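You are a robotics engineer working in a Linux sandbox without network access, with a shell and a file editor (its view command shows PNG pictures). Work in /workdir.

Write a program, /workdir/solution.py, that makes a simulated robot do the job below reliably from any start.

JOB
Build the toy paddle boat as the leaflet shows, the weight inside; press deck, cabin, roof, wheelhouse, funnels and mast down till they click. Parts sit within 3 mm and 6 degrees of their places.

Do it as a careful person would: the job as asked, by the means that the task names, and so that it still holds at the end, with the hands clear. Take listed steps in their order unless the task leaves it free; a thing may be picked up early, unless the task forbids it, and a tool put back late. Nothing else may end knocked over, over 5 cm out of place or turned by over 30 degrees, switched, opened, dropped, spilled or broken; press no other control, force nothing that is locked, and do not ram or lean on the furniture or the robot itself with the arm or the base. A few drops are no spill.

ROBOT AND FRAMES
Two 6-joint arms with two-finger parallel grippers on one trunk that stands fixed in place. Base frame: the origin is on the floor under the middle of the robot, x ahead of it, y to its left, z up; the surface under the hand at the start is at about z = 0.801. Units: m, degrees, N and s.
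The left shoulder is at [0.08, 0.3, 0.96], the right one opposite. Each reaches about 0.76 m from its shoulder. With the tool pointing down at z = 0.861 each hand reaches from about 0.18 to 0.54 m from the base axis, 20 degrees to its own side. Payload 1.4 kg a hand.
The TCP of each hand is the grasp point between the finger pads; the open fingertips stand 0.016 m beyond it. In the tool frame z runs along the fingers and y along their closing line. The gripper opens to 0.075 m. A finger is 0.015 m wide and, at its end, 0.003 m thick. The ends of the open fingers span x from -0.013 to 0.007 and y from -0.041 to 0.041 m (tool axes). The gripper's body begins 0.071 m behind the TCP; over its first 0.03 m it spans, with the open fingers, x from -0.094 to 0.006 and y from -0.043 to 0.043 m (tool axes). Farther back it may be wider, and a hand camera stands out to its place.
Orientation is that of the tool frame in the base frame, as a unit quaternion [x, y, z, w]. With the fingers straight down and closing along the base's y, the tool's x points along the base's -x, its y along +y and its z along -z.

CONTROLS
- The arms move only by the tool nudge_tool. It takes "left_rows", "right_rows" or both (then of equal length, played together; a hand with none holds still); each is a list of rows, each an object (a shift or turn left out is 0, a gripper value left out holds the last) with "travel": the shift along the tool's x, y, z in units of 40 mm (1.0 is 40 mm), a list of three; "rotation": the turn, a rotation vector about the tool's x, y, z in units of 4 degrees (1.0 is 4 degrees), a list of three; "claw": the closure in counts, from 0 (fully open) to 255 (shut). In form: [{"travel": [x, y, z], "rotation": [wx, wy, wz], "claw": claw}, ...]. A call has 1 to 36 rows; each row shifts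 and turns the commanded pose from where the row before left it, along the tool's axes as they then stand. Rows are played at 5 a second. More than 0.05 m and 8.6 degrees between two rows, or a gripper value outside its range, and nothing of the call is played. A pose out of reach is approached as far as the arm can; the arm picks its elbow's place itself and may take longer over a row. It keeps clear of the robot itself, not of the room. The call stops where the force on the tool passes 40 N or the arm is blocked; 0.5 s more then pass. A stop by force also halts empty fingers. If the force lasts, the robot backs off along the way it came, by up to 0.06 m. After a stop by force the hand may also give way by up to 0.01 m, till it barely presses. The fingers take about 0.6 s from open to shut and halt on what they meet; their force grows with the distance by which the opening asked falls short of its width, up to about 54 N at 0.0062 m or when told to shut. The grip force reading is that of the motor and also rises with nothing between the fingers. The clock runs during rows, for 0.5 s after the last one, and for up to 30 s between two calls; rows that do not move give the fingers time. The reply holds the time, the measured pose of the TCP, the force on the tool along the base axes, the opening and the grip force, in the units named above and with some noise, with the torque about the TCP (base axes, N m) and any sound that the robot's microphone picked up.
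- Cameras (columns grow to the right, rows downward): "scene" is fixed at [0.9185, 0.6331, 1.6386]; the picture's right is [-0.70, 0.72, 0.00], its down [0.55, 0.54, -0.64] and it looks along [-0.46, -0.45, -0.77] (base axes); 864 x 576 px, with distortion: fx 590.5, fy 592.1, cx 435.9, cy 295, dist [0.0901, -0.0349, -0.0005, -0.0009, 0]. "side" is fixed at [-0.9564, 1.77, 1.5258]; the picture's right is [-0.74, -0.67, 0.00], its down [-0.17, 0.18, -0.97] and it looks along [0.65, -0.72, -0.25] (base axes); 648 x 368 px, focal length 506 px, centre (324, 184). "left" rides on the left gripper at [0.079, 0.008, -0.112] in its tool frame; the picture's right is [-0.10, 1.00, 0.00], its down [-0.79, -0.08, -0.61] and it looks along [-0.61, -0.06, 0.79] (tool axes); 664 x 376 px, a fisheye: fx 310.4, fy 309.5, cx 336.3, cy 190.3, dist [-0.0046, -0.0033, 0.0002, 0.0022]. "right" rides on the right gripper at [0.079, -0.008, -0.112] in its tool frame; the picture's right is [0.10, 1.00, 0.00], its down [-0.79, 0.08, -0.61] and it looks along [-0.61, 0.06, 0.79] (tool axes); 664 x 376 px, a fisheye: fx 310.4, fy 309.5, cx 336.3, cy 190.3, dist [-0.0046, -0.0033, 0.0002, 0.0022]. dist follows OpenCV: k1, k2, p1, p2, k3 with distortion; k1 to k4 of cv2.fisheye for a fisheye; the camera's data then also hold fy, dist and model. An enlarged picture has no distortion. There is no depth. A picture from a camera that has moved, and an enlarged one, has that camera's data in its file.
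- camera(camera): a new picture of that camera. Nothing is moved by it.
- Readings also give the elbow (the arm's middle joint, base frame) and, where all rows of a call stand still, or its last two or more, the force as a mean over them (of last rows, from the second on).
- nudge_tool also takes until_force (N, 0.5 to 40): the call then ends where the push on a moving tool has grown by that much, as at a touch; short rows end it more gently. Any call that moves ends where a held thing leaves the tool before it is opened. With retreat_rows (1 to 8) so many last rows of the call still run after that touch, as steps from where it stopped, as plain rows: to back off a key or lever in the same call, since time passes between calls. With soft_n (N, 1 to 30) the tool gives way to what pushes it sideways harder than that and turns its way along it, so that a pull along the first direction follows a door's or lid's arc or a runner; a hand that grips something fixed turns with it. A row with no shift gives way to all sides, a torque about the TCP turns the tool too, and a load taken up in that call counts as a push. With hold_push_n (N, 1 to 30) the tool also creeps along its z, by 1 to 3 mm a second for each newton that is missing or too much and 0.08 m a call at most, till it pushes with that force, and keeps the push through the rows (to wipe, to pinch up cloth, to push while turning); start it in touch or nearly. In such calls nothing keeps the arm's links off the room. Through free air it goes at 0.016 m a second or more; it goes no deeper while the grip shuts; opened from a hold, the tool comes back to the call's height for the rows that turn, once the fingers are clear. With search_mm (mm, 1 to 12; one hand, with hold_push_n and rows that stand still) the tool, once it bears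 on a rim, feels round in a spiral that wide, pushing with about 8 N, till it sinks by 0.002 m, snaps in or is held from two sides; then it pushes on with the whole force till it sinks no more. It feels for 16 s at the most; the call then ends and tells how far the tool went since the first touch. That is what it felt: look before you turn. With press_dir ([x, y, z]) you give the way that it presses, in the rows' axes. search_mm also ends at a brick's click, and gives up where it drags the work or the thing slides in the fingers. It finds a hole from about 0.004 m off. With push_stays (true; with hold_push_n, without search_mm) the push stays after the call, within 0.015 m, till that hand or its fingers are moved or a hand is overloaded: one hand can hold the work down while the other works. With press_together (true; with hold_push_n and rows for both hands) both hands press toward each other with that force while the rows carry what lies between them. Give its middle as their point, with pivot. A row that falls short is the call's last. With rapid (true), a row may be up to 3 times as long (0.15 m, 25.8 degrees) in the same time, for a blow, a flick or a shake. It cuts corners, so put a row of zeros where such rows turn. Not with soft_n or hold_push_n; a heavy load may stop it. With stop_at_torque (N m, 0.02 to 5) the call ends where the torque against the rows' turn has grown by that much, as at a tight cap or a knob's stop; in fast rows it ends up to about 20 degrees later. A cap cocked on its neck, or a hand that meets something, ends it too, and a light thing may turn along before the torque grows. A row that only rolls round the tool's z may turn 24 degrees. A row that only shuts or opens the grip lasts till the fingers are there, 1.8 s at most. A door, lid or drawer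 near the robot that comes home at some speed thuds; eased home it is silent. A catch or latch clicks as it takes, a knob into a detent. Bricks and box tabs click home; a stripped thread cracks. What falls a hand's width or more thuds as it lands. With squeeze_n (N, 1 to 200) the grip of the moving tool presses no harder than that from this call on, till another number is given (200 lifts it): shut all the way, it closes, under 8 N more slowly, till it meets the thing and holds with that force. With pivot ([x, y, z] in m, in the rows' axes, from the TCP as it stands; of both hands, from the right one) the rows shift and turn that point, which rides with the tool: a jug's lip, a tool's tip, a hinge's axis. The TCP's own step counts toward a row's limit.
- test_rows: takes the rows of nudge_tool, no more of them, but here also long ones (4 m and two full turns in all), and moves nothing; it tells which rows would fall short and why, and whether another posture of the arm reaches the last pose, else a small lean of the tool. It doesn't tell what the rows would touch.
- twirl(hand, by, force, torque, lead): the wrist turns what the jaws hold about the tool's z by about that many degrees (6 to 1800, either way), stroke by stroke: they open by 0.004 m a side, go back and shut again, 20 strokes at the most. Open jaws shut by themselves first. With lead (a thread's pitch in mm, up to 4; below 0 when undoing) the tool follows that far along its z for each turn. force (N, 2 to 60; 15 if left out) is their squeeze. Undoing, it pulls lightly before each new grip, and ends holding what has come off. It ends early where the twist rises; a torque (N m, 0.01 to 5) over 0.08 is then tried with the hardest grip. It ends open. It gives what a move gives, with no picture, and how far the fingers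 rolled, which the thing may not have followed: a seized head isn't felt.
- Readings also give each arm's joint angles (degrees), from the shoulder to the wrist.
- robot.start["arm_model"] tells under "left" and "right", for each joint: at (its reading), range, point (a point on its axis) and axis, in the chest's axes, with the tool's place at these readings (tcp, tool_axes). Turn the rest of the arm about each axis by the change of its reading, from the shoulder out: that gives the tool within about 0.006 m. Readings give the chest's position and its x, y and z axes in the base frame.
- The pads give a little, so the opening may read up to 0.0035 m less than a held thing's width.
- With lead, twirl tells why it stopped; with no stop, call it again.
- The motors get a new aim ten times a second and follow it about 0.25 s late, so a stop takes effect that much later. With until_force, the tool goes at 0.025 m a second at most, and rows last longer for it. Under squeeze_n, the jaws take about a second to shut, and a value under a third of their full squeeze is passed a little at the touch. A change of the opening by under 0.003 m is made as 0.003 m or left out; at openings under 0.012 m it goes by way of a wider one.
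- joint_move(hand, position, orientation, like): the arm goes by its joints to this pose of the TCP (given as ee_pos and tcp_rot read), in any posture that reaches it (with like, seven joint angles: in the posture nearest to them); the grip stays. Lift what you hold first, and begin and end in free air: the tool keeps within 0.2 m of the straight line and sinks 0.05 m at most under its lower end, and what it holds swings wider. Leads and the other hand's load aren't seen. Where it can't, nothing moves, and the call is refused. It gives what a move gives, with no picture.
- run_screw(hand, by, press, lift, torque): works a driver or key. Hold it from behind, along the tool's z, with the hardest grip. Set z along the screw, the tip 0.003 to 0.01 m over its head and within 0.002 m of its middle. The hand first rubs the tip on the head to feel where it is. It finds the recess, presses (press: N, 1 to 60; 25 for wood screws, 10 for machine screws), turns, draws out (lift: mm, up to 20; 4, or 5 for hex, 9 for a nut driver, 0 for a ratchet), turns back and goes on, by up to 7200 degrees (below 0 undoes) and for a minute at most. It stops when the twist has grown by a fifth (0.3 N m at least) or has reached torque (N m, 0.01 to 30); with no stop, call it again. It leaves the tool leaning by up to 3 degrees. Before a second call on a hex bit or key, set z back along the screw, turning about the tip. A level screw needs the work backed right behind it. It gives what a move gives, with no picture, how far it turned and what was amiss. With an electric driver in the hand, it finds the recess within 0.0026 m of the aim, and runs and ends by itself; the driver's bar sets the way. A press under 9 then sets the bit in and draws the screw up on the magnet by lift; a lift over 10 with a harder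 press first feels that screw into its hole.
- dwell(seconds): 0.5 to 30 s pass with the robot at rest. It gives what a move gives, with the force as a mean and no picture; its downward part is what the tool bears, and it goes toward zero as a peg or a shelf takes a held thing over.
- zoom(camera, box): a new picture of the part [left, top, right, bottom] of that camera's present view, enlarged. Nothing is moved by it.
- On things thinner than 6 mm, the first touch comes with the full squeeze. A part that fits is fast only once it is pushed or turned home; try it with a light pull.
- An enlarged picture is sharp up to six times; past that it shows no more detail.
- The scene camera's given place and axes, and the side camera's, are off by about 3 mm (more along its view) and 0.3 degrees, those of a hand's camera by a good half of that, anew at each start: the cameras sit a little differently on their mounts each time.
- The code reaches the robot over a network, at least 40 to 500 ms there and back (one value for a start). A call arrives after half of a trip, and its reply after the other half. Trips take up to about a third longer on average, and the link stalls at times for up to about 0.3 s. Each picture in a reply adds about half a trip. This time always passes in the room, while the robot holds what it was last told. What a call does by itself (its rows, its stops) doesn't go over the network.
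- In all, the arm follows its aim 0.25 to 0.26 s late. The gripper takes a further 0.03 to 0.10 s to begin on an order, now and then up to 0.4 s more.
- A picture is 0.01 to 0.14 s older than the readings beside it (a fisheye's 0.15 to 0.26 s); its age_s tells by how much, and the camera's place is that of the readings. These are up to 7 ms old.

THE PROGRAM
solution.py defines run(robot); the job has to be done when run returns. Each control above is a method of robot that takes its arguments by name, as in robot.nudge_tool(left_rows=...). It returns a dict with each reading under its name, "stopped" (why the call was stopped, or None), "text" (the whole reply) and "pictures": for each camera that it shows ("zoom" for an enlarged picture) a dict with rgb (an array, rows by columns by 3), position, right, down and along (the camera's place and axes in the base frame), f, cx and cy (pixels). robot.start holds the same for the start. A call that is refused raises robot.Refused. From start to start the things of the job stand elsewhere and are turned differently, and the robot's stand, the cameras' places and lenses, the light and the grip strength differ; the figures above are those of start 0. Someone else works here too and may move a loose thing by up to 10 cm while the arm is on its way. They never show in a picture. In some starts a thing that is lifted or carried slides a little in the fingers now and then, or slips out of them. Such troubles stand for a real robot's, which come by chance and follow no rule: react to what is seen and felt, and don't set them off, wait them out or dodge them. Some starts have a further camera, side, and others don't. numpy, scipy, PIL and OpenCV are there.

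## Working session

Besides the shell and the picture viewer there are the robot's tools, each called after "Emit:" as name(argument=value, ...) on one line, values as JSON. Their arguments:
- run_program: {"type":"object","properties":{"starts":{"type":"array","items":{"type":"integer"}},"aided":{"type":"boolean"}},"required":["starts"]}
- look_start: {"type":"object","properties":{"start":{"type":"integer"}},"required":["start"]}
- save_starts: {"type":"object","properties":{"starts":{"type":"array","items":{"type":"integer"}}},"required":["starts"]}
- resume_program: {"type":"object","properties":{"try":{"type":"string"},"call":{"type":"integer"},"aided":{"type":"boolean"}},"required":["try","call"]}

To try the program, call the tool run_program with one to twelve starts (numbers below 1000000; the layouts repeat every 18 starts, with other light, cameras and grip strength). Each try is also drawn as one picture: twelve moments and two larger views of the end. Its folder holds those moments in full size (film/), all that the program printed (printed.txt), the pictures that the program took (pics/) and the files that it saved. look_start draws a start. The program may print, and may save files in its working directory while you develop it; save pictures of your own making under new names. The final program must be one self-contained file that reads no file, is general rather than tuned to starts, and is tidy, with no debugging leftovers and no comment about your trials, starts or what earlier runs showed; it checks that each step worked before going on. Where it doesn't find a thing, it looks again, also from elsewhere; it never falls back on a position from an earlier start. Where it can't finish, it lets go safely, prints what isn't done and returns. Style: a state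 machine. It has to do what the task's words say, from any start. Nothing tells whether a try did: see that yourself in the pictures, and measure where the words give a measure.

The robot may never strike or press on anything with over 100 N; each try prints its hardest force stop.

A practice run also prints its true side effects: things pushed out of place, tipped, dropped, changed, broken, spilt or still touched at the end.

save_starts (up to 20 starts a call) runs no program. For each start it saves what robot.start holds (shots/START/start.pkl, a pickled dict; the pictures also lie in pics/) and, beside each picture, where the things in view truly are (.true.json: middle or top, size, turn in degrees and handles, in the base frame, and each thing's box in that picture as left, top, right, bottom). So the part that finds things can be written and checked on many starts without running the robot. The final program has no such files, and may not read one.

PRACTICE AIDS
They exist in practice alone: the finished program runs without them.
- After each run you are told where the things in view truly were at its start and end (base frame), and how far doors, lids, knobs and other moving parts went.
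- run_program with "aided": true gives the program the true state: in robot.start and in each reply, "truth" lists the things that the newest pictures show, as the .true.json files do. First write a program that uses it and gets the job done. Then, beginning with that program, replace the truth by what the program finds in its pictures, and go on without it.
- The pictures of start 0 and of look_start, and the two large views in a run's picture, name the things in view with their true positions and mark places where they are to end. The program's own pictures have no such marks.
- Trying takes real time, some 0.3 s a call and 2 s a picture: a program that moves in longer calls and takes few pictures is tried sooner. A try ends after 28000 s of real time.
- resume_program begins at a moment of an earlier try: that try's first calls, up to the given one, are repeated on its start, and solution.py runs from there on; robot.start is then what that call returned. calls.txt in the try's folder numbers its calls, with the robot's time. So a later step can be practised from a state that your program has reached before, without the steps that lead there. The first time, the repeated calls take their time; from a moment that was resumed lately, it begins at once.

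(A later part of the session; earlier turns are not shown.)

```bash
cd /workdir && cat src/g_fit.py src/k_world.py src/i_find.py
```

```text
from f_view import *  # build: drop


# ----------------------------------------------------------------------------
# Fitting the edges of the models to pictures
# ----------------------------------------------------------------------------

FINEST_REACH, LEAST_FIRST_REACH, NEAR = 0.5 * MM, 4 * MM, 0.36


class Outline:
    """The edges of one body that should show in one view, and where the picture has them."""

    def __init__(self, view, body, bodies):
        self.view, self.body = view, body
        shape = body.shape
        eye = apply(inverse(body.pose), view.eye)
        facing = (shape.normals @ eye > shape.offsets)[shape.edge_faces]
        self.index = np.flatnonzero((facing[:, 0] != facing[:, 1]) | (facing[:, 0] & shape.edge_sharp))
        pixels, depth, across, run = self.place()
        keep = np.flatnonzero(view.holds(pixels, 4) & (depth > 0.03))
        if len(keep):
            covered = np.cumsum(run[keep])
            keep = keep[np.diff(covered // max(3, covered[-1] / 200), prepend=0) > 0]
            pixels, aside = pixels[keep], 0.4 * across[keep]
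            reach, paint = view.cast(np.vstack([pixels - aside, pixels + aside]), bodies)
            reach, paint = reach.reshape(2, -1), paint.reshape(2, -1)
            shown = reach.max(0) > depth[keep] - MM
            keep, self.paints, self.behind = keep[shown], paint[:, shown], (reach > reach[::-1])[:, shown]
            self.paints[self.paints == STEEL] = MIRROR
            self.border = (self.paints[0] != self.paints[1]) | (self.paints[0] == MIRROR)
        self.index = self.index[keep]

    def place(self):
        """Pixel, depth, unit normal and length in pixels of each piece of edge."""
        where, shape = self.body.pose, self.body.shape
        self.points = apply(where, shape.edge_points[self.index])
        ends = self.points + shape.edge_runs[self.index] @ where[:3, :3].T
        (pixels, ends), (depth, _) = self.view.project(np.stack([self.points, ends]))
        return pixels, depth, unit(ends - pixels)[:, ::-1] * (1, -1), np.linalg.norm(ends - pixels, axis=1)

    def match(self, reach):
        """Look across each piece of edge, up to reach metres, for the step in colour that suits it best."""
        view = self.view
        pixels, depth, across, _ = self.place()
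        self.scale = view.focal / depth
        span = max(reach * self.scale.mean(), 2.0)
        stride = max(1.0, span / 20)
        count = int(span / stride) + 5
        steps = np.arange(-count, count + 1) * stride
        line = pixels[:, None] + steps[:, None] * across[:, None]
        strip = np.concatenate([line + k * across[:, None, ::-1] * (1, -1) for k in (-1.5, 0, 1.5)])
        colours = cv2.remap(view.rgb, strip.astype(np.float32), None, cv2.INTER_LINEAR, borderMode=cv2.BORDER_REPLICATE)
        colours = colours.reshape(3, len(pixels), -1, 3).mean(0, dtype=np.float32)
        slope, steps = np.linalg.norm(colours[:, 3:-1] - colours[:, 1:-3], axis=2), steps[3:-3]
        before, here, after = slope[:, :-2], slope[:, 1:-1], slope[:, 2:]
        floor = 4 + 0.04 * colours[:, 3:-3].max(2)
        codes = colour_codes(colours * view.gain)
        codes = np.array([[codes[:, :-6], codes[:, 6:]], [codes[:, 1:-5], codes[:, 5:-1]]])
        like, swapped = (LIKENESS[paints[..., None], codes] for paints in (self.paints, self.paints[::-1]))
        fits = 0.1 + 0.9 * np.maximum(like, 0.7 * (self.behind & self.border)[..., None] * (1 - swapped)).max(0)
        merit = here**2 / (here**2 + floor**2) * fits.prod(0) * ((here >= before) & (here > after))
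        nearness = 1 / (1 + (steps / span) ** 2)
        best = (np.arange(len(pixels)), np.argmax(merit * nearness**2 * here**0.3, 1))
        before, here, after = before[best], here[best], after[best]
        peak = np.clip((after - before) / np.maximum(4 * here - 2 * (before + after), 1e-6), -1, 1)
        self.found = pixels + (steps[best[1]] + stride * peak)[:, None] * across
        self.across, self.merit, self.span = across, merit[best], span
        self.trust = self.merit * np.where(self.border, 1, (self.paints[0] != BLACK) * (0.4 if reach < 2.5 * MM else 0.05))

    def derivative(self, belief):
        """The slots of the frames that move these edges in the picture, and how far each step moves each piece."""
        _, depth, across, _ = self.place()
        camera = self.view.frame.pose
        local = apply(inverse(camera), self.points)
        pull = np.c_[across, -(across * local[:, :2]).sum(1) / depth] @ camera[:3, :3].T
        carriers, holders = self.body.lineage(), self.view.frame.lineage()
        slots, columns = [], []
        for frame in carriers + holders:
            sign = (frame in carriers) - (frame in holders)
            if sign and frame in belief.slots:
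                axes = np.eye(3) if frame.parent is None else frame.parent.pose[:3, :3]
                columns += [sign * pull @ axes, sign * np.cross(self.points - frame.pose[:3, 3], pull) @ axes]
                slots.append(belief.slots[frame])
        return np.concatenate(slots), np.hstack(columns)

    def doubt(self, belief):
        """How far the edges may lie from where they are believed, in metres."""
        slots, derivative = self.derivative(belief)
        return math.sqrt((derivative @ belief.covariance[np.ix_(slots, slots)] * derivative).sum(1).mean())

    def misses(self):
        return ((self.place()[0] - self.found) * self.across).sum(1)

    def agreement(self):
        """For each piece of edge, from 0 to 1, how well the picture shows it where it should be."""
        slack = np.maximum(0.9, 0.35 * MM * self.scale)
        return self.merit * np.exp(-0.5 * (self.misses() / slack) ** 2)


def fit(belief, views, targets, bodies):
    """Move the belief's frames till the targets' edges lie on the pictures' edges; returns the outlines."""
    stiffness = np.linalg.inv(belief.covariance)
    system, total, reaches, edges, widest = stiffness, np.zeros(len(stiffness)), {}, [], math.inf
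    for stage in range(12):
        if stage > 2 and widest < 1.5 * FINEST_REACH:
            break
        if stage < 2 or widest > 2 * MM:
            edges = [Outline(view, body, bodies) for view in views for body in targets]
            edges = [outline for outline in edges if len(outline.index) >= 4]
        widest = 0
        for outline in edges:
            key = outline.view, outline.body
            reaches[key] = reaches.get(key) or max(2.5 * outline.doubt(belief), LEAST_FIRST_REACH)
            reach = max(reaches[key] * 0.55**stage, FINEST_REACH)
            outline.match(reach)
            widest = max(widest, reach)
        for tolerance in (0.8, 0.35):
            system, slope = stiffness.copy(), stiffness @ total
            for outline in edges:
                miss, (slots, derivative) = outline.misses(), outline.derivative(belief)
                noise = ((0.15 * outline.span / outline.scale) ** 2 + (0.1 * MM) ** 2) * (1 + len(miss) / 20)
                weight = outline.trust / (1 + (miss / (tolerance * outline.span)) ** 2) ** 2 / noise
                system[np.ix_(slots, slots)] += derivative.T @ (derivative * weight[:, None])
                slope[slots] += derivative.T @ (miss / outline.scale * weight)
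            step = np.linalg.solve(system, -slope)
            total += step
            for frame, slot in belief.slots.items():
                frame.move(step[slot])
    covariance = np.linalg.inv(system)
    belief.covariance = (covariance + covariance.T) / 2
    return edges


def showing(edges, body):
    """How many pieces of the body's border should show from near by."""
    return sum(outline.border.sum() for outline in edges if outline.body is body and length(outline.view.eye - body.centre) < NEAR)


def agreement(edges, body):
    """From 0 to 1, how well the pictures bear out the body's edges. Those within one paint often show faintly."""
    found, expected = 0, 4
    for outline in edges:
        if outline.body is body:
            found += outline.agreement() @ np.where(outline.border, 1, 0.6)
            expected += np.where(outline.border, 1, 0.35).sum()
    return found / expected
from j_arm import *  # build: drop


# ----------------------------------------------------------------------------
# What the robot knows of its work place
# ----------------------------------------------------------------------------

SURE, DOUBTFUL, LIKELY, ABSENT, HINT = 0.55, 0.42, 0.33, 0.25, 0.2
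EASIEST_FIRST = [HULL, DECK, ROOF, WHEEL, CABIN, WHEELHOUSE, FUNNEL, RING, MAST, FLAG, WEIGHT]


class World:
    def __init__(self, start):
        self.belief = Belief()
        self.arms = [Arm(name, self.belief, start) for name in SIDE]
        self.board = Frame(np.eye(4), shape=board_shape())
        self.fixtures = [Frame(np.eye(4), self.board, shape) for shape in fixture_shapes()]
        self.backdrop = Frame(np.eye(4), self.board, backdrop_shape())
        self.hull = Part(HULL)
        self.parts = [self.hull]
        for kind, support, seat in LEAFLET:
            self.parts.append(Part(kind, next(part for part in self.parts if part.kind is support), seat))
        self.album = []

    @property
    def has_board(self):
        return self.board in self.belief.slots

    def knows(self, part):
        return not isinstance(part.lineage()[-1], Part)

    @property
    def known(self):
        return [part for part in self.parts if self.knows(part)]

    @property
    def missing(self):
        return [part for kind in EASIEST_FIRST for part in self.parts if part.kind is kind and part.parent is None]

    @property
    def holder(self):
        return next((arm for arm in self.arms if arm.held), None)

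    def with_riders(self, part):
        return [body for body in self.parts if part in body.lineage()]

    def kind_of(self, part):
        """What the part is like with all that sits on it."""
        return joined_kind(self.with_riders(part)) if self.with_riders(part)[1:] else part.kind

    def other(self, arm):
        return self.arms[arm is self.arms[0]]

    def place(self, part, where, parent, sigma):
        part.put(where, parent)
        self.belief.reset(part, sigma)

    def view(self, arm, picture):
        arm.read_picture(picture)
        TR["arm"] = arm.name  # dev
        other = self.other(arm)
        return View(picture, arm.camera, [arm.hand, *arm.fingers, other.hand, *other.fingers, *other.links(other.q)])

    def gauge_camera(self, arm, view):
        """Find how the camera sits on its mount from where it shows its own fingers."""
        fit(self.belief, [view], arm.fingers, [])
        trace_look(self, [view], []); trace("mount", mmdeg(difference(arm.camera.local, arm.mount)))  # dev

    def locate_board(self, views):
        where = find_board(views, self.board)
        if where is not None:
            self.board.local = where
            self.belief.reset(self.board, spread([15, 25, 10], [0.01, 0.01, 3]))
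            self.update(views)
        return self.has_board

    def unsettle(self, part):
        self.belief.loosen(part, spread([5, 5, 1.5], [3, 3, 10]) if part.parent is self.board else spread(4, 9))

    def forget(self, part):
        if all(arm.held is not part for arm in self.arms):
            part.put(part.pose, None)

    def fit(self, views):
        bodies = [self.board, *self.known]
        return fit(self.belief, views, bodies, bodies)

    def arms_amiss(self, edges, least):
        scores = {arm: [agreement([outline], outline.body) for outline in edges
                        if outline.view.frame is arm.camera and outline.body is not arm.held and outline.border.sum() > 15]
                  for arm in self.arms}
        return [arm for arm in self.arms if len(scores[arm]) > 1 and np.median(scores[arm]) < least]

    def parts_amiss(self, edges, least):
        return [part for part in self.known if not part.done and showing(edges, part) > 50 and agreement(edges, part) < least]

    def update(self, views):
        """Bring arms, board and known parts into line with new views; returns the outlines.

        Where nothing shows as it should, the arm gets more freedom. A part that doesn't show as it should gets
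        more freedom, and if that doesn't help it is looked for anew.
        """
        for arm in self.arms:
            arm.predict()
        self.belief.loosen(self.board, spread([0.4, 0.4, 0.02], [0, 0, 0.05]))
        for part in self.known:
            self.belief.loosen(part, spread([0.6, 0.6, 0.1], [0.1, 0.1, 0.6]) if part.parent is self.board else spread(0.12, 0.2))
        before, edges = self.belief.save(), self.fit(views)
        for find, least, remedy in ((self.arms_amiss, DOUBTFUL, Arm.unsettle), (self.parts_amiss, DOUBTFUL, self.unsettle),
                                    (self.parts_amiss, ABSENT, self.forget)):
            if amiss := find(edges, least):
                trace("   amiss", [p.name if p in self.arms else (nm(p), round(agreement(edges, p), 2)) for p in amiss])  # dev
                self.belief.restore(before)
                for each in amiss:
                    remedy(each)
                before, edges = self.belief.save(), self.fit(views)
        trace_look(self, views, edges)  # dev
        self.album = self.album[-6:] + [view.freeze(self.board) for view in views]
        return edges

    def spot(self, part, views, least):
        """Look for a loose part in the views, and take note of it if it shows well enough."""
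        bodies = [self.board, *self.fixtures, *[body for body in self.known if body not in self.with_riders(part)]]
        sighting = find_part(self.kind_of(part), views, self.board, bodies)
        trace("  spot", nm(part), sighting and ("%.2f" % sighting.quality, (inverse(self.board.pose) @ sighting.pose)[:3, 3] / MM, sighting.pose[2, :3]))  # dev
        if sighting is None or sighting.quality < least:
            return None
        self.place(part, part.kind.nearest(sighting.pose, part.pose), self.board, sighting.sigma)
        return sighting
from h_kit import *  # build: drop


# ----------------------------------------------------------------------------
# Finding the board and the parts
# ----------------------------------------------------------------------------

RANDOM = np.random.default_rng(0)
LYING, LEANING = spread([3, 3, 0.3], [0.5, 0.5, 8]), spread(3, 8)


def grid(*axes):
    return np.stack(np.meshgrid(*axes, indexing="ij"), -1)


def cover(views, shape, poses):
    """For each pose: by how much the shape's paints outweigh the ground where it would show, and how large it would show."""
    points, paints, shown = shape.patches
    points = apply(poses, points)
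    gain, size = np.zeros((2, len(poses)))
    for view in views:
        codes, ground, is_open, depth = view.sample(points)
        towards = ((view.eye - points.mean(1))[:, None] @ poses[:, :3, :3])[:, 0]
        weight = shown[np.argmax(towards @ DIRECTIONS.T, 1)] * is_open / depth**2
        gain += (weight * (LIKENESS[paints, codes] - ground)).sum(1)
        size += weight.sum(1)
    return gain, size


def climb(score, start, middle, sigma, rounds=6, count=50):
    """The best-scoring pose near the start, by drawing turns about the middle and shifts ever closer to the best ones."""
    pivot, mean, best = pose(position=middle), np.zeros(6), np.zeros(6)
    for _ in range(rounds):
        steps = np.vstack([best, mean, mean + RANDOM.normal(size=(count, 6)) * sigma])
        poses = nudged(start @ pivot, steps) @ inverse(pivot)
        scores = score(poses)
        order = np.argsort(-scores)[:count // 6]
        best, mean, sigma = steps[order[0]], steps[order].mean(0), 0.6 * steps[order].std(0) + 0.3 * sigma
    return poses[order[0]], scores[order[0]]


def find_board(views, board):
    """The board's rough pose, from where the views show its mat; None if they show too little of it."""
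    cells = grid(np.arange(0.1, 0.85, 0.015), np.arange(-0.9, 0.9, 0.015), [0.81]).reshape(-1, 3)
    votes = np.zeros(len(cells))
    for view in views:
        view.mask(board, [])
        codes, _, is_open, _ = view.sample(cells)
        votes += is_open * (LIKENESS[MAT, codes] - 0.5 * LIKENESS[OTHER, codes])
    if (votes > 0).sum() < 150:
        return None

    def score(poses):
        return (abs(apply(inverse(poses), cells)[..., :2]) < BOARD_HALF * MM).all(-1) @ votes

    return climb(score, pose(position=np.median(cells[votes > 0], 0)), np.zeros(3), spread([30, 90, 0], [0, 0, 8]), 12, 80)[0]


def ground_height(spots, margin=0):
    """The height of the board, taken as larger by the margin, or of the counter, at places given in the board's axes."""
    return np.where((abs(spots[..., :2]) < BOARD_HALF * MM + margin).all(-1), 0, -BOARD_THICKNESS * MM)


def likely_spots(kind, views, board, most):
    """Places on and round the board, in its axes, where the views show patches of the kind's paints."""
    pitch, radius = 3 * MM, kind.shape.radius
    cells = grid(np.arange(-0.135, 0.2, pitch), np.arange(-0.56, 0.56, pitch), [apply(kind.rests[0], kind.shape.centre)[2]])[:, :, 0]
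    shares, weights = np.zeros((len(kind.paints), *cells.shape[:2])), 3.0
    for view in views:
        codes, ground, is_open, depth = view.sample(apply(board.pose, cells))
        shares += is_open / depth**3 * np.maximum(LIKENESS[kind.paints][:, codes] - ground, 0)
        weights += is_open / depth**3
    behind = cells[..., 0] - BOARD_HALF[0] * MM
    shares *= ((behind < 0) | (abs(cells[..., 1]) > LEAFLET_HALF * MM)) / weights * np.clip(1 - behind / 0.09, 0, 1)
    patches = [cv2.GaussianBlur(share, (0, 0), 0.3 * radius / pitch) - 1.2 * cv2.blur(share, (int(3.5 * radius / pitch),) * 2)
               for share in shares]
    votes = np.sqrt(np.maximum(patches, 0)).sum(0) ** 2
    spots, least = [], max(0.03, 0.2 * votes.max())
    while len(spots) < most and votes.max() > least:
        spots.append(cells[np.unravel_index(votes.argmax(), votes.shape)])
        votes[np.linalg.norm(cells - spots[-1], axis=-1) < 1.3 * radius] = 0
    return spots


@dataclass
class Sighting:
    """A pose for a part: how free its fit was, how usual such a pose is and how well it shows (both up to 1)."""
    pose: np.ndarray
    sigma: np.ndarray
    odds: float
    quality: float


def examine(kind, views, where, bodies, sigma, odds=1.0):
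    """Fit a part's edges from a rough pose, the cameras giving a little."""
    body, belief = Frame(where, shape=kind.shape), Belief()
    for view in views[1:]:
        belief.reset(view.frame, spread(1, 0.03))
    cameras = belief.save()
    belief.reset(body, sigma)
    edges = agreement(fit(belief, views, [body], bodies + [body]), body)
    gain, size = cover(views, kind.shape, body.local[None])
    belief.restore(cameras)
    paints = max(gain[0], 0) / (0.7 * size[0] + 1e-4)
    return Sighting(body.local, sigma, odds, odds * edges * (0.5 + 0.5 * paints))


def best_views(views, point, radius, most=3):
    """The views that show the room round a point largest."""
    def size(view):
        _, _, is_open, depth = view.sample(point + 0.6 * radius * DIRECTIONS)
        return is_open.mean() ** 2 * view.focal / depth.mean()

    ranked = sorted(views, key=size, reverse=True)[:most]
    return [view for view in ranked if size(view) > 0.3 * size(ranked[0])]


def sightings_at(kind, views, base, bodies):
    """The poses in which a part of this kind may lie near the origin of the base, on its x-y plane."""
    shape, guesses, sightings = kind.shape, [], []
    reach = min(0.3 * shape.radius, 10 * MM)
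    steps = grid([-reach, 0, reach], [-reach, 0, reach], [0], [0], [0], np.arange(0, 360, 30) * DEG).reshape(-1, 6)

    def score(poses):
        return cover(views, shape, poses)[0]

    for number, rest in enumerate(kind.rests):
        poses = nudged(base, steps) @ rest
        scores = score(poses)
        for _ in range(1 if kind.is_round and abs(rest[2, 2]) > 0.9 else 2):
            best = scores.argmax()
            where, gain = climb(score, poses[best], shape.centre, np.array([reach / 2, reach / 2, 0, 0, 0, 12 * DEG]), 4, 36)
            guesses.append((gain, where, 0.9 if number else 1))
            scores[abs(wrap(steps[:, 5] - steps[best, 5])) < 70 * DEG] = -np.inf
    least = max(0.7 * max(guess[0] for guess in guesses), 1e-5)
    sightings = [examine(kind, views, where, bodies, LYING, odds) for gain, where, odds in guesses if gain > least]
    sightings.sort(key=lambda sighting: -sighting.quality)
    if sightings and 0.12 < sightings[0].quality < 0.7:
        for sighting in sightings[:2]:
            where = climb(score, sighting.pose, shape.centre, spread(3, min(15, 0.4 / shape.radius)), 8)[0]
            sightings.append(examine(kind, views, where, bodies, LEANING, 0.85 * sighting.odds))
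    return sightings


def find_part(kind, views, board, bodies):
    """The best sighting of a loose part of this kind among what the known bodies leave unexplained, or None."""
    for view in views:
        view.mask(board, [body for body in bodies if body is not board])
    sightings = []
    for spot in likely_spots(kind, views, board, 6):
        base = board.pose @ pose(position=np.r_[spot[:2], ground_height(spot)])
        near = best_views(views, apply(board.pose, spot), kind.shape.radius)
        close = [body for body in bodies if length(body.centre - base[:3, 3]) < body.shape.radius + kind.shape.radius + 0.06]
        sightings += sightings_at(kind, near, base, close)
        if any(sighting.quality > 0.6 for sighting in sightings):
            break
    return max(sightings, key=lambda sighting: sighting.quality, default=None)
```

```bash
cd /workdir && cat src/_head.txt src/d_shapes.py src/e_colour.py src/f_view.py
```

```text
"""Builds the toy paddle boat.

The parts are found by fitting their models to pictures from the two hand cameras. The same fits tell how far each hand
is from where its joints say it is. One hand carries a part while the other watches it meet its seat, and a state machine
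works through the leaflet's steps, checking each one before it goes on.
"""

from c_mesh import *  # build: drop


# ----------------------------------------------------------------------------
# The kit. A part stands on z = 0 with x towards the bow, as it does on the boat
# ----------------------------------------------------------------------------

HALF_OUTLINE = np.array([(97.9, 2.8), (94.4, 8.2), (82.6, 20.4), (65.3, 31.8), (45.3, 38.9),
                         (20.4, 42), (-30.1, 42), (-74.2, 41.0), (-80.1, 36.0)])
BOAT_OUTLINE = np.vstack([HALF_OUTLINE, HALF_OUTLINE[::-1] * (1, -1)])
HULL_TOP, POCKET_FLOOR, FORK_FLOOR, DECK_TOP, CABIN_TOP = 36.2, 24.0, 35.0, 4.5, 34
ROOF_UNDER, ROOF_TOP, MAST_SHOULDER = 9.6, 14.5, 61.8
STERN_PEG, BOW_PEG, FORK_X = -61.1, 63.8, -110.1
FUNNEL_X, FUNNEL_Y, WHEELHOUSE_X = -24.2, 15.0, 20.6
BOARD_HALF, BOARD_THICKNESS, LEAFLET_HALF = np.array([118, 430]), 8, 213


def peg(at, radius, low, high, chamfer, paint):
    return loft(rounds([(radius, low), (radius, high - chamfer), (radius - chamfer, high)], at, 16), paint)


def hull_shape():
    pocket = rectangle(20.5, 10.6)
    sections = [(0, 86.0, 70.1, -0.0), (6, 92.3, 83.8, 0.3), (14, 96.7, 93.1, 0.1), (24, 99.2, 98.2, -0.0)]
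    rings = [level(BOAT_OUTLINE * (long, wide) / 100 + (aft, 0), z) for z, long, wide, aft in sections]
    rings.append(level(BOAT_OUTLINE, HULL_TOP))
    body = (walls(rings, RED) + walls([level(pocket, HULL_TOP), level(pocket, POCKET_FLOOR)], RED)
            + lid(rings[0][::-1], RED) + lid(level(pocket, POCKET_FLOOR), RED)
            + lid(rings[-1], RED, [level(pocket, HULL_TOP)]))
    solids = [body, peg((STERN_PEG, 0), 4.5, HULL_TOP, 55, 1.4, RED), peg((BOW_PEG, 0), 3.9, HULL_TOP, 55, 1.4, RED)]
    prong = np.array([(3.5, FORK_FLOOR), (3.6, 43.7), (1.6, 47.0)])
    prong = np.vstack([prong, prong[::-1] * (-1, 1)])
    for y in np.array([-1, 1]) * 30.5:
        solids.append(prism(rectangle(21.9, 3.4, at=(-100, y)), 24.3, FORK_FLOOR, RED))
        for x in FORK_X + np.array([-1, 1]) * 7.3:
            solids.append(sideways(prong + (x, 0), *(y + np.array([-1, 1]) * 3.3), RED))
    return Shape(*solids, spacing=2)


def weight_shape():
    inner, outer, chamfer = rectangle(19.0, 9.0), rectangle(20, 10), 1.5
    return Shape(loft([level(inner, 0), level(outer, chamfer), level(outer, 22 - chamfer), level(inner, 22)], STEEL))


def deck_shape():
    holes = [circle(5.3, (STERN_PEG, 0), 16), circle(4.8, (BOW_PEG, 0), 16)]
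    plate = walls([level(BOAT_OUTLINE, 0), level(BOAT_OUTLINE, DECK_TOP)], YELLOW)
    for hole in holes:
        plate += walls([level(hole, DECK_TOP), level(hole, 0)], YELLOW)
    plate += lid(level(BOAT_OUTLINE, DECK_TOP), YELLOW, [level(hole, DECK_TOP) for hole in holes])
    plate += lid(level(BOAT_OUTLINE, 0)[::-1], YELLOW, [level(hole, 0) for hole in holes])
    boss = rectangle(29.7, 17.9)
    return Shape(plate, loft([level(boss, DECK_TOP), level(boss, 16.5), level(rectangle(28.8, 16.9), 19)], YELLOW),
                 spacing=2)


def ring_shape():
    upper = [(15.3, 7.0), (12.2, 10), (7.8, 10), (5.2, 7.5)]
    profile = [(radius, 10 - z) for radius, z in upper[::-1]] + upper
    faces = walls(rounds(profile + profile[:1], sides=20), WHITE)
    stripe = [(i // 2 % 20 + 1) % 5 < 2 and 1 <= i // 40 <= 5 for i in range(len(faces))]
    return Shape([(triangle, RED if red else WHITE) for (triangle, _), red in zip(faces, stripe)])


def wheel_shape():
    """The wheel lies about its own origin, with the axle along z."""
    inside, outside = 20.1, 23.0
    half = [prism(circle(21.8, sides=32), inside, outside, GREEN), peg((0, 0), 3.0, outside, 36.9, 0.4, GREEN)]
    paddles = prism(circle(19, sides=16), -inside, inside, GREEN)
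    return Shape(*half, *[moved(solid, (180, 0, 0)) for solid in half], fillers=[paddles])


def cabin_shape():
    outer, inner = rectangle(36, 24, 4.8), np.repeat(rectangle(30.8, 18.8), 5, axis=0)
    rings = [level(inner, 0), level(outer, 0), level(outer, 7.0), level(outer, CABIN_TOP),
             level(inner, CABIN_TOP), level(inner, 0)]
    solids = [walls(rings, [WHITE, BLUE, WHITE, WHITE, WHITE])]
    for x, about in itertools.product(np.array([-1, 0, 1]) * 21.0, (0, 180)):
        for radius, out, paint in ((6.3, 2410, YELLOW), (4.6, 2420, NAVY)):
            porthole = lid(level(circle(radius, (x, 22.9), 12), out / 100), paint)
            solids.append(moved(moved(porthole, (90, 0, 0)), (0, 0, about)))
    return Shape(*solids, spacing=2)


def roof_shape():
    boss, cap = [rectangle(half, half, at=(WHEELHOUSE_X, 0)) for half in (8.9, 8.0)]
    return Shape(prism(rectangle(41, 28, 6.4), ROOF_UNDER, ROOF_TOP, BLUE),
                 prism(rectangle(30, 18), 0, ROOF_UNDER, BLUE),
                 loft([level(boss, ROOF_TOP), level(boss, 25.4), level(cap, 27.3)], BLUE),
                 *[peg((FUNNEL_X, y), 4.0, ROOF_TOP, 29.5, 1.2, BLUE) for y in (-FUNNEL_Y, FUNNEL_Y)])


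def wheelhouse_shape():
    sill, eaves = 14.5, 26.8

    def square(half, corner, z):
        return level(rectangle(half, half, corner), z)

    solids = [loft([square(14.7, 1.7, z) for z in (0, sill)], WHITE),
              loft([square(14.7, 1.1, z) for z in (sill, eaves)], WHITE),
              loft([square(15.6, 1, eaves), square(16.3, 2, 27.4), square(16.5, 2, 29.5), square(16.2, 1, 30)], RED)]
    window = moved(lid(level(rectangle(10.1, 4.6, at=(0, 19.4)), 15), NAVY), (90, 0, 0))
    return Shape(*solids, *[moved(window, (0, 0, about)) for about in (0, 90, 180, 270)])


def funnel_shape():
    radius, band, cap = 9.1, 36.0, 9.9
    profile = [(4.5, 15), (4.4, 2), (5.7, 0), (radius, 0), (radius, band), (9.2, band), (cap, 43.0), (9.0, 44)]
    return Shape(loft(rounds(profile), [ORANGE] * 4 + [NAVY] * 3))


def mast_shape():
    foot, shaft, pin = 9.6, 6.1, 3.1
    profile = [(foot, 0), (foot, 16.7), (7.6, 18.7), (shaft, 18.7), (shaft, 61.2), (5.6, MAST_SHOULDER),
               (pin, MAST_SHOULDER), (pin, 79.6), (2.0, 81)]
    return Shape(loft(rounds(profile, sides=16), WHITE))


def flag_shape():
    outer, mouth, bore = 6.9, 4.7, 3.5
    profile = [(mouth, 0), (outer, 0), (outer, 17), (mouth, 17), (bore, 15.9), (bore, 1), (mouth, 0)]
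    pennant = sideways([(6, 1.3), (26.8, 8.7), (6, 16.0)], *(np.array([-1, 1]) * 1.0), GREEN)
    return Shape(walls(rounds(profile, sides=16), GREEN), pennant, spacing=1)


# ----------------------------------------------------------------------------
# The work place, in the axes of the board's top: x to the back, y to the left
# ----------------------------------------------------------------------------

def block(x, y, z, paint):
    """A box between the limits given for each axis."""
    return prism(np.array([(x[1], y[1]), (x[0], y[1]), (x[0], y[0]), (x[1], y[0])]), *z, paint)


def board_shape():
    """Where the leaflet's foot runs beside the mat's edge, the two are hard to tell apart: a filler hides that stretch."""
    outline = rectangle(*BOARD_HALF, 11.2)
    rim = walls([level(outline, -BOARD_THICKNESS), level(outline, 0)], OTHER)
    foot = block((115, 125), (-LEAFLET_HALF, LEAFLET_HALF), (0, 2), OTHER)
    return Shape(lid(level(outline, 0), MAT), fillers=[rim, foot], spacing=5)


def fixture_shapes():
    """The two rails and the pin on the board, and the jars and brush heads that stand close behind it."""
    rails = [block((-69, -11), (y - 3, y + 3), (0, 7), BEIGE) for y in (273, 307)]
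    posts = [((-50, 387), 3, 13), ((176, -286), 28, 91), ((176, -397), 22, 25), ((165, 269), 8, 69), ((165, 299), 8, 69)]
    return [Shape(*rails), *[Shape(prism(circle(radius, at, 16), -8, top, OTHER)) for at, radius, top in posts]]


def backdrop_shape():
    """The room kept free for the leaflet on its stand and for the things that lie farther behind the board."""
    leaflet = sideways([(120, -8), (500, -8), (500, 270), (310, 270), (120, 6)], -LEAFLET_HALF, LEAFLET_HALF, OTHER)
    rows = [(153, (-560, -445), 25), (160, (320, 455), 0), (160, (455, 800), 38), (205, (-800, 800), 40), (260, (-800, 800), 200)]
    return Shape(leaflet, *[block((front, 500), span, (-8, top), OTHER) for front, span, top in rows], spacing=100)


# ----------------------------------------------------------------------------
# The hand, in tool axes
# ----------------------------------------------------------------------------

def finger_shape(way):
    """The finger on the side of +y (way 1) or -y (way -1), with its pad at y = 0."""
    sections = [(-66, -95, 6.5, 3.6, 31.0), (-51, -95, 6.5, 3.3, 28.0), (-40, -56.2, 5.7, 3.0, 18.9),
                (-12.4, -29.9, 5.6, 0.8, 7.6), (13.3, -7.8, 6.2, 0.0, 2.5), (14.9, -4.5, 3.9, 0.1, 2.0)]
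    rings = [level(np.array([(front, out), (back, out), (back, pad), (front, pad)])[::way] * (1, way), z)
             for z, back, front, pad, out in sections]
    return Shape(loft(rings[2:4], BLACK), loft(rings[3:], BLACK), fillers=[loft(rings[:3], BLACK)], spacing=1)


def palm_shape():
    camera = moved(block((-14, 14), (-22, 22), (-14, 14), BLACK), (0, -38, 0), (82, 0, -125))
    return Shape(block((-96, 7), (-54, 54), (-104, -64), BLACK), prism(circle(33, (-44, 0), 10), -205, -104, BLACK),
                 block((-20, 72), (-15, 15), (-136, -119), BLACK), camera, spacing=6)


def wrist_shape():
    """The wrist's two motors: the origin is on the pitch axis, z points to the yaw axis and x along it."""
    yaw_motor = moved(prism(circle(37, sides=8), 30, 95, BLACK), (0, 90, 0), (0, 0, WRIST_LINK / MM))
    return Shape(prism(circle(44, sides=8), -35, 45, BLACK), yaw_motor, spacing=15)
from d_shapes import *  # build: drop


# ----------------------------------------------------------------------------
# Colours. A tint is the logarithm of red and of blue over green, with the picture balanced on the mat
# ----------------------------------------------------------------------------

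MAT_COLOUR = np.array([76, 92, 92], np.float32)
TINT_LOW, TINT_STEP, TINT_COUNT = np.array([(-1.6, -2.8, 2.0), (0.025, 0.03, 0.25), (160, 128, 16)], np.float32)

# Paint, palest tint, deepest tint, how far a tint may lie off the line between them, range of brightness
SHADES = [(RED, (0.5, -0.08), (2.2, -0.9), 0.15, (15, 400)),
          (ORANGE, (0.52, -0.7), (0.8, -2.6), 0.09, (25, 400)),
          (YELLOW, (0.16, -0.7), (0.36, -2.8), 0.1, (30, 400)),
          (GREEN, (-0.25, -0.33), (-1.4, -1.5), 0.12, (10, 400)),
          (BLUE, (-0.3, 0.25), (-1.4, 0.75), 0.09, (20, 400)),
          (WHITE, (0.0, -0.06), (0.09, -0.2), 0.04, (60, 400)),
          (NAVY, (-0.1, 0.1), (0.08, -0.1), 0.08, (0, 55)),
          (STEEL, (0.03, -0.08), (0.13, -0.24), 0.045, (40, 140)),
          (STEEL, (-0.18, 0.05), (0.25, -0.42), 0.05, (20, 60)),
          (MAT, (-0.21, 0.05), (-0.14, -0.06), 0.045, (30, 180)),
          (BLACK, (0.0, -0.05), (0.16, -0.25), 0.06, (0, 75)),
          (BEIGE, (0.15, -0.27), (0.3, -0.5), 0.045, (50, 400))]


def tints(colours):
    logs = np.log(colours + np.float32(8))
    red, green, blue = logs[..., 0], logs[..., 1], logs[..., 2]
    return red - green, blue - green, np.maximum(np.maximum(red, green), blue)


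def colour_codes(colours):
    """Each colour's column in LIKENESS."""
    code = 0
    for value, low, step, count in zip(tints(colours), TINT_LOW, TINT_STEP, TINT_COUNT):
        code = code * int(count) + np.clip((value - low) / step, 0, count - 1).astype(np.int32)
    return code


def likeness_table():
    """For each paint and colour code, from 0 to 1, how well they agree."""
    red, blue, bright = [low + step * (np.arange(count) + 0.5) for low, step, count in zip(TINT_LOW, TINT_STEP, TINT_COUNT)]
    tint = np.stack(np.meshgrid(red, blue, indexing="ij"), -1)
    table = np.zeros((OTHER + 1, *TINT_COUNT.astype(int)), np.float32)
    for paint, pale, deep, width, limits in SHADES:
        line, (darkest, brightest) = np.subtract(deep, pale), np.log(np.add(limits, 8))
        along = np.clip((tint - pale) @ line / (line @ line), 0, 1)
        off = ((tint - pale - along[..., None] * line) ** 2).sum(-1, keepdims=True) / (width**2 + 2 / np.exp(2 * bright))
        beyond = (bright - np.clip(bright, darkest, brightest)) / 0.3
        table[paint] = np.maximum(table[paint], (1 + (off + beyond**2) / 4) ** -2)
    table /= np.maximum(table.max(0), 0.25)
    table[MIRROR], table[OTHER] = table[[STEEL, RED]].max(0), 1 - table[:WHITE].max(0)
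    return table.reshape(len(table), -1)


LIKENESS = likeness_table()
GROUND_LIKENESS = np.maximum([LIKENESS[[MAT, BEIGE]].max(0), LIKENESS[MAT]], 0.3)


def balance(rgb):
    """The gains that give the mat in this picture its usual colour."""
    colours = rgb[::6, ::6].reshape(-1, 3)
    red, blue, bright = tints(colours)
    mat = colours[(red < -0.08) & (red > -0.33) & (abs(blue) < 0.16) & (bright > 3.6)]
    if len(mat) < 150:
        return np.ones(3, np.float32)
    gain = MAT_COLOUR / np.median(mat, 0).astype(np.float32)
    return gain * np.clip(gain[1], 0.7, 1.4) / gain[1]
from e_colour import *  # build: drop


# ----------------------------------------------------------------------------
# Frames, what is believed about them, and camera views
# ----------------------------------------------------------------------------

class Frame:
    """A pose in a parent frame (or in the world), and the shape that rides on it."""

    def __init__(self, local, parent=None, shape=None):
        self.local, self.parent, self.shape = local, parent, shape

    @property
    def pose(self):
        return self.local if self.parent is None else self.parent.pose @ self.local

    @property
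    def centre(self):
        return apply(self.pose, self.shape.centre)

    def lineage(self):
        return [self] + (self.parent.lineage() if self.parent else [])

    def move(self, step):
        self.local = nudged(self.local, step)

    def put(self, where, parent):
        self.local, self.parent = where if parent is None else inverse(parent.pose) @ where, parent


class Errors:
    """Six numbers by which an arm stands off its readings. A belief treats them as a frame."""

    def __init__(self):
        self.local = np.zeros(6)

    def move(self, step):
        self.local = self.local + step


class Belief:
    """The joint covariance of the steps (in its parent's axes) by which each of some frames may be off."""

    def __init__(self):
        self.slots, self.covariance = {}, np.zeros((0, 0))

    def reset(self, frame, sigma, sources=None):
        """Give the frame an error of its own, on top of the errors of the sources times their gains."""
        if frame not in self.slots:
            self.slots[frame] = len(self.covariance) + np.arange(6)
            self.covariance = np.pad(self.covariance, (0, 6))
        change = np.eye(len(self.covariance))
        change[self.slots[frame]] = 0
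        for source, gain in (sources or {}).items():
            change[np.ix_(self.slots[frame], self.slots[source])] = gain
        self.covariance = change @ self.covariance @ change.T
        self.loosen(frame, sigma)

    def loosen(self, frame, sigma, gain=np.eye(6)):
        self.covariance[np.ix_(self.slots[frame], self.slots[frame])] += gain * sigma**2 @ gain.T

    def save(self):
        return [frame.local for frame in self.slots], self.covariance.copy()

    def restore(self, saved):
        for frame, local in zip(self.slots, saved[0]):
            frame.local = local
        self.covariance = saved[1].copy()


def camera_pose(picture):
    axes = np.array([picture["right"], picture["down"], picture["along"]], float).T
    return pose(Rotation.from_matrix(axes).as_matrix(), picture["position"])


class View:
    """An undistorted picture, the frame of its camera and the pieces of the robot as they then stood."""

    def __init__(self, picture, frame, blockers):
        self.rgb = np.ascontiguousarray(picture["rgb"])
        self.size, self.gain = np.array(self.rgb.shape[1::-1]), balance(self.rgb)
        self.focal, self.middle = picture["f"], np.array([picture["cx"], picture["cy"]]) - 0.5
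        self.frame, self.blockers = frame, blockers
        self.call, self.arm_name = TR["calls"], TR.get("arm")  # dev
        self.codes = colour_codes(cv2.GaussianBlur(self.rgb, (3, 3), 0.7) * self.gain)
        self.open = self.ground = None

    @property
    def eye(self):
        return self.frame.pose[:3, 3]

    def freeze(self, anchor):
        """Tie the view to the anchor instead of the arms, so that it stays right when they move on."""
        self.frame, *self.blockers = [Frame(inverse(anchor.pose) @ frame.pose, anchor, frame.shape)
                                      for frame in (self.frame, *self.blockers)]
        return self

    def project(self, points):
        """Pixels and depths of points in the world."""
        local = apply(inverse(self.frame.pose), points)
        depth = np.maximum(local[..., 2], 5 * MM)
        return local[..., :2] * (self.focal / depth)[..., None] + self.middle, depth

    def rays(self, pixels):
        """Directions in the world, each of depth one."""
        flat = (np.asarray(pixels) - self.middle) / self.focal
        return np.concatenate([flat, np.ones_like(flat[..., :1])], -1) @ self.frame.pose[:3, :3].T

    def holds(self, pixels, margin=0):
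        return ((pixels >= margin) & (pixels <= self.size - 1 - margin)).all(-1)

    def cast(self, pixels, bodies):
        """Depth and paint of what should show at each pixel."""
        return cast(self.eye, self.rays(pixels), list(bodies) + self.blockers)

    def silhouette(self, bodies):
        filled = np.zeros(self.codes.shape, np.uint8)
        for body in bodies:
            for piece in body.shape.pieces:
                pixels, depth = self.project(apply(body.pose, piece))
                if depth.max() > 0.03:
                    cv2.fillConvexPoly(filled, cv2.convexHull(pixels.round().astype(np.int32)), 1)
        return filled

    def mask(self, board, bodies):
        """Note which pixels are taken up neither by these bodies nor by the robot, and how much each looks like bare ground."""
        self.open = np.pad(1 - cv2.dilate(self.silhouette([*bodies, *self.blockers]), None)[1:-1, 1:-1], 1)
        self.ground = GROUND_LIKENESS[cv2.erode(self.silhouette([board]), None, iterations=4), self.codes]

    def sample(self, points):
        """Colour code, likeness to bare ground, openness (0 or 1) and depth where points in the world show."""
        pixels, depth = self.project(points)
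        pixels = np.clip(pixels + 0.5, 0, self.size - 1).astype(np.int32)
        index = pixels[..., 1] * self.size[0] + pixels[..., 0]
        return self.codes.take(index), self.ground.take(index), self.open.take(index), depth


def cast(origin, rays, bodies):
    """For each ray: how many of its lengths away it meets the first of the bodies, and the paint there."""
    depth, paint = np.full(len(rays), np.inf), np.full(len(rays), OTHER)
    for body in bodies:
        back = inverse(body.pose)
        reach, face = body.shape.cast(apply(back, origin), rays @ back[:3, :3].T)
        nearer = reach < depth
        depth[nearer], paint[nearer] = reach[nearer], body.shape.paints[face[nearer]]
    return depth, paint
```

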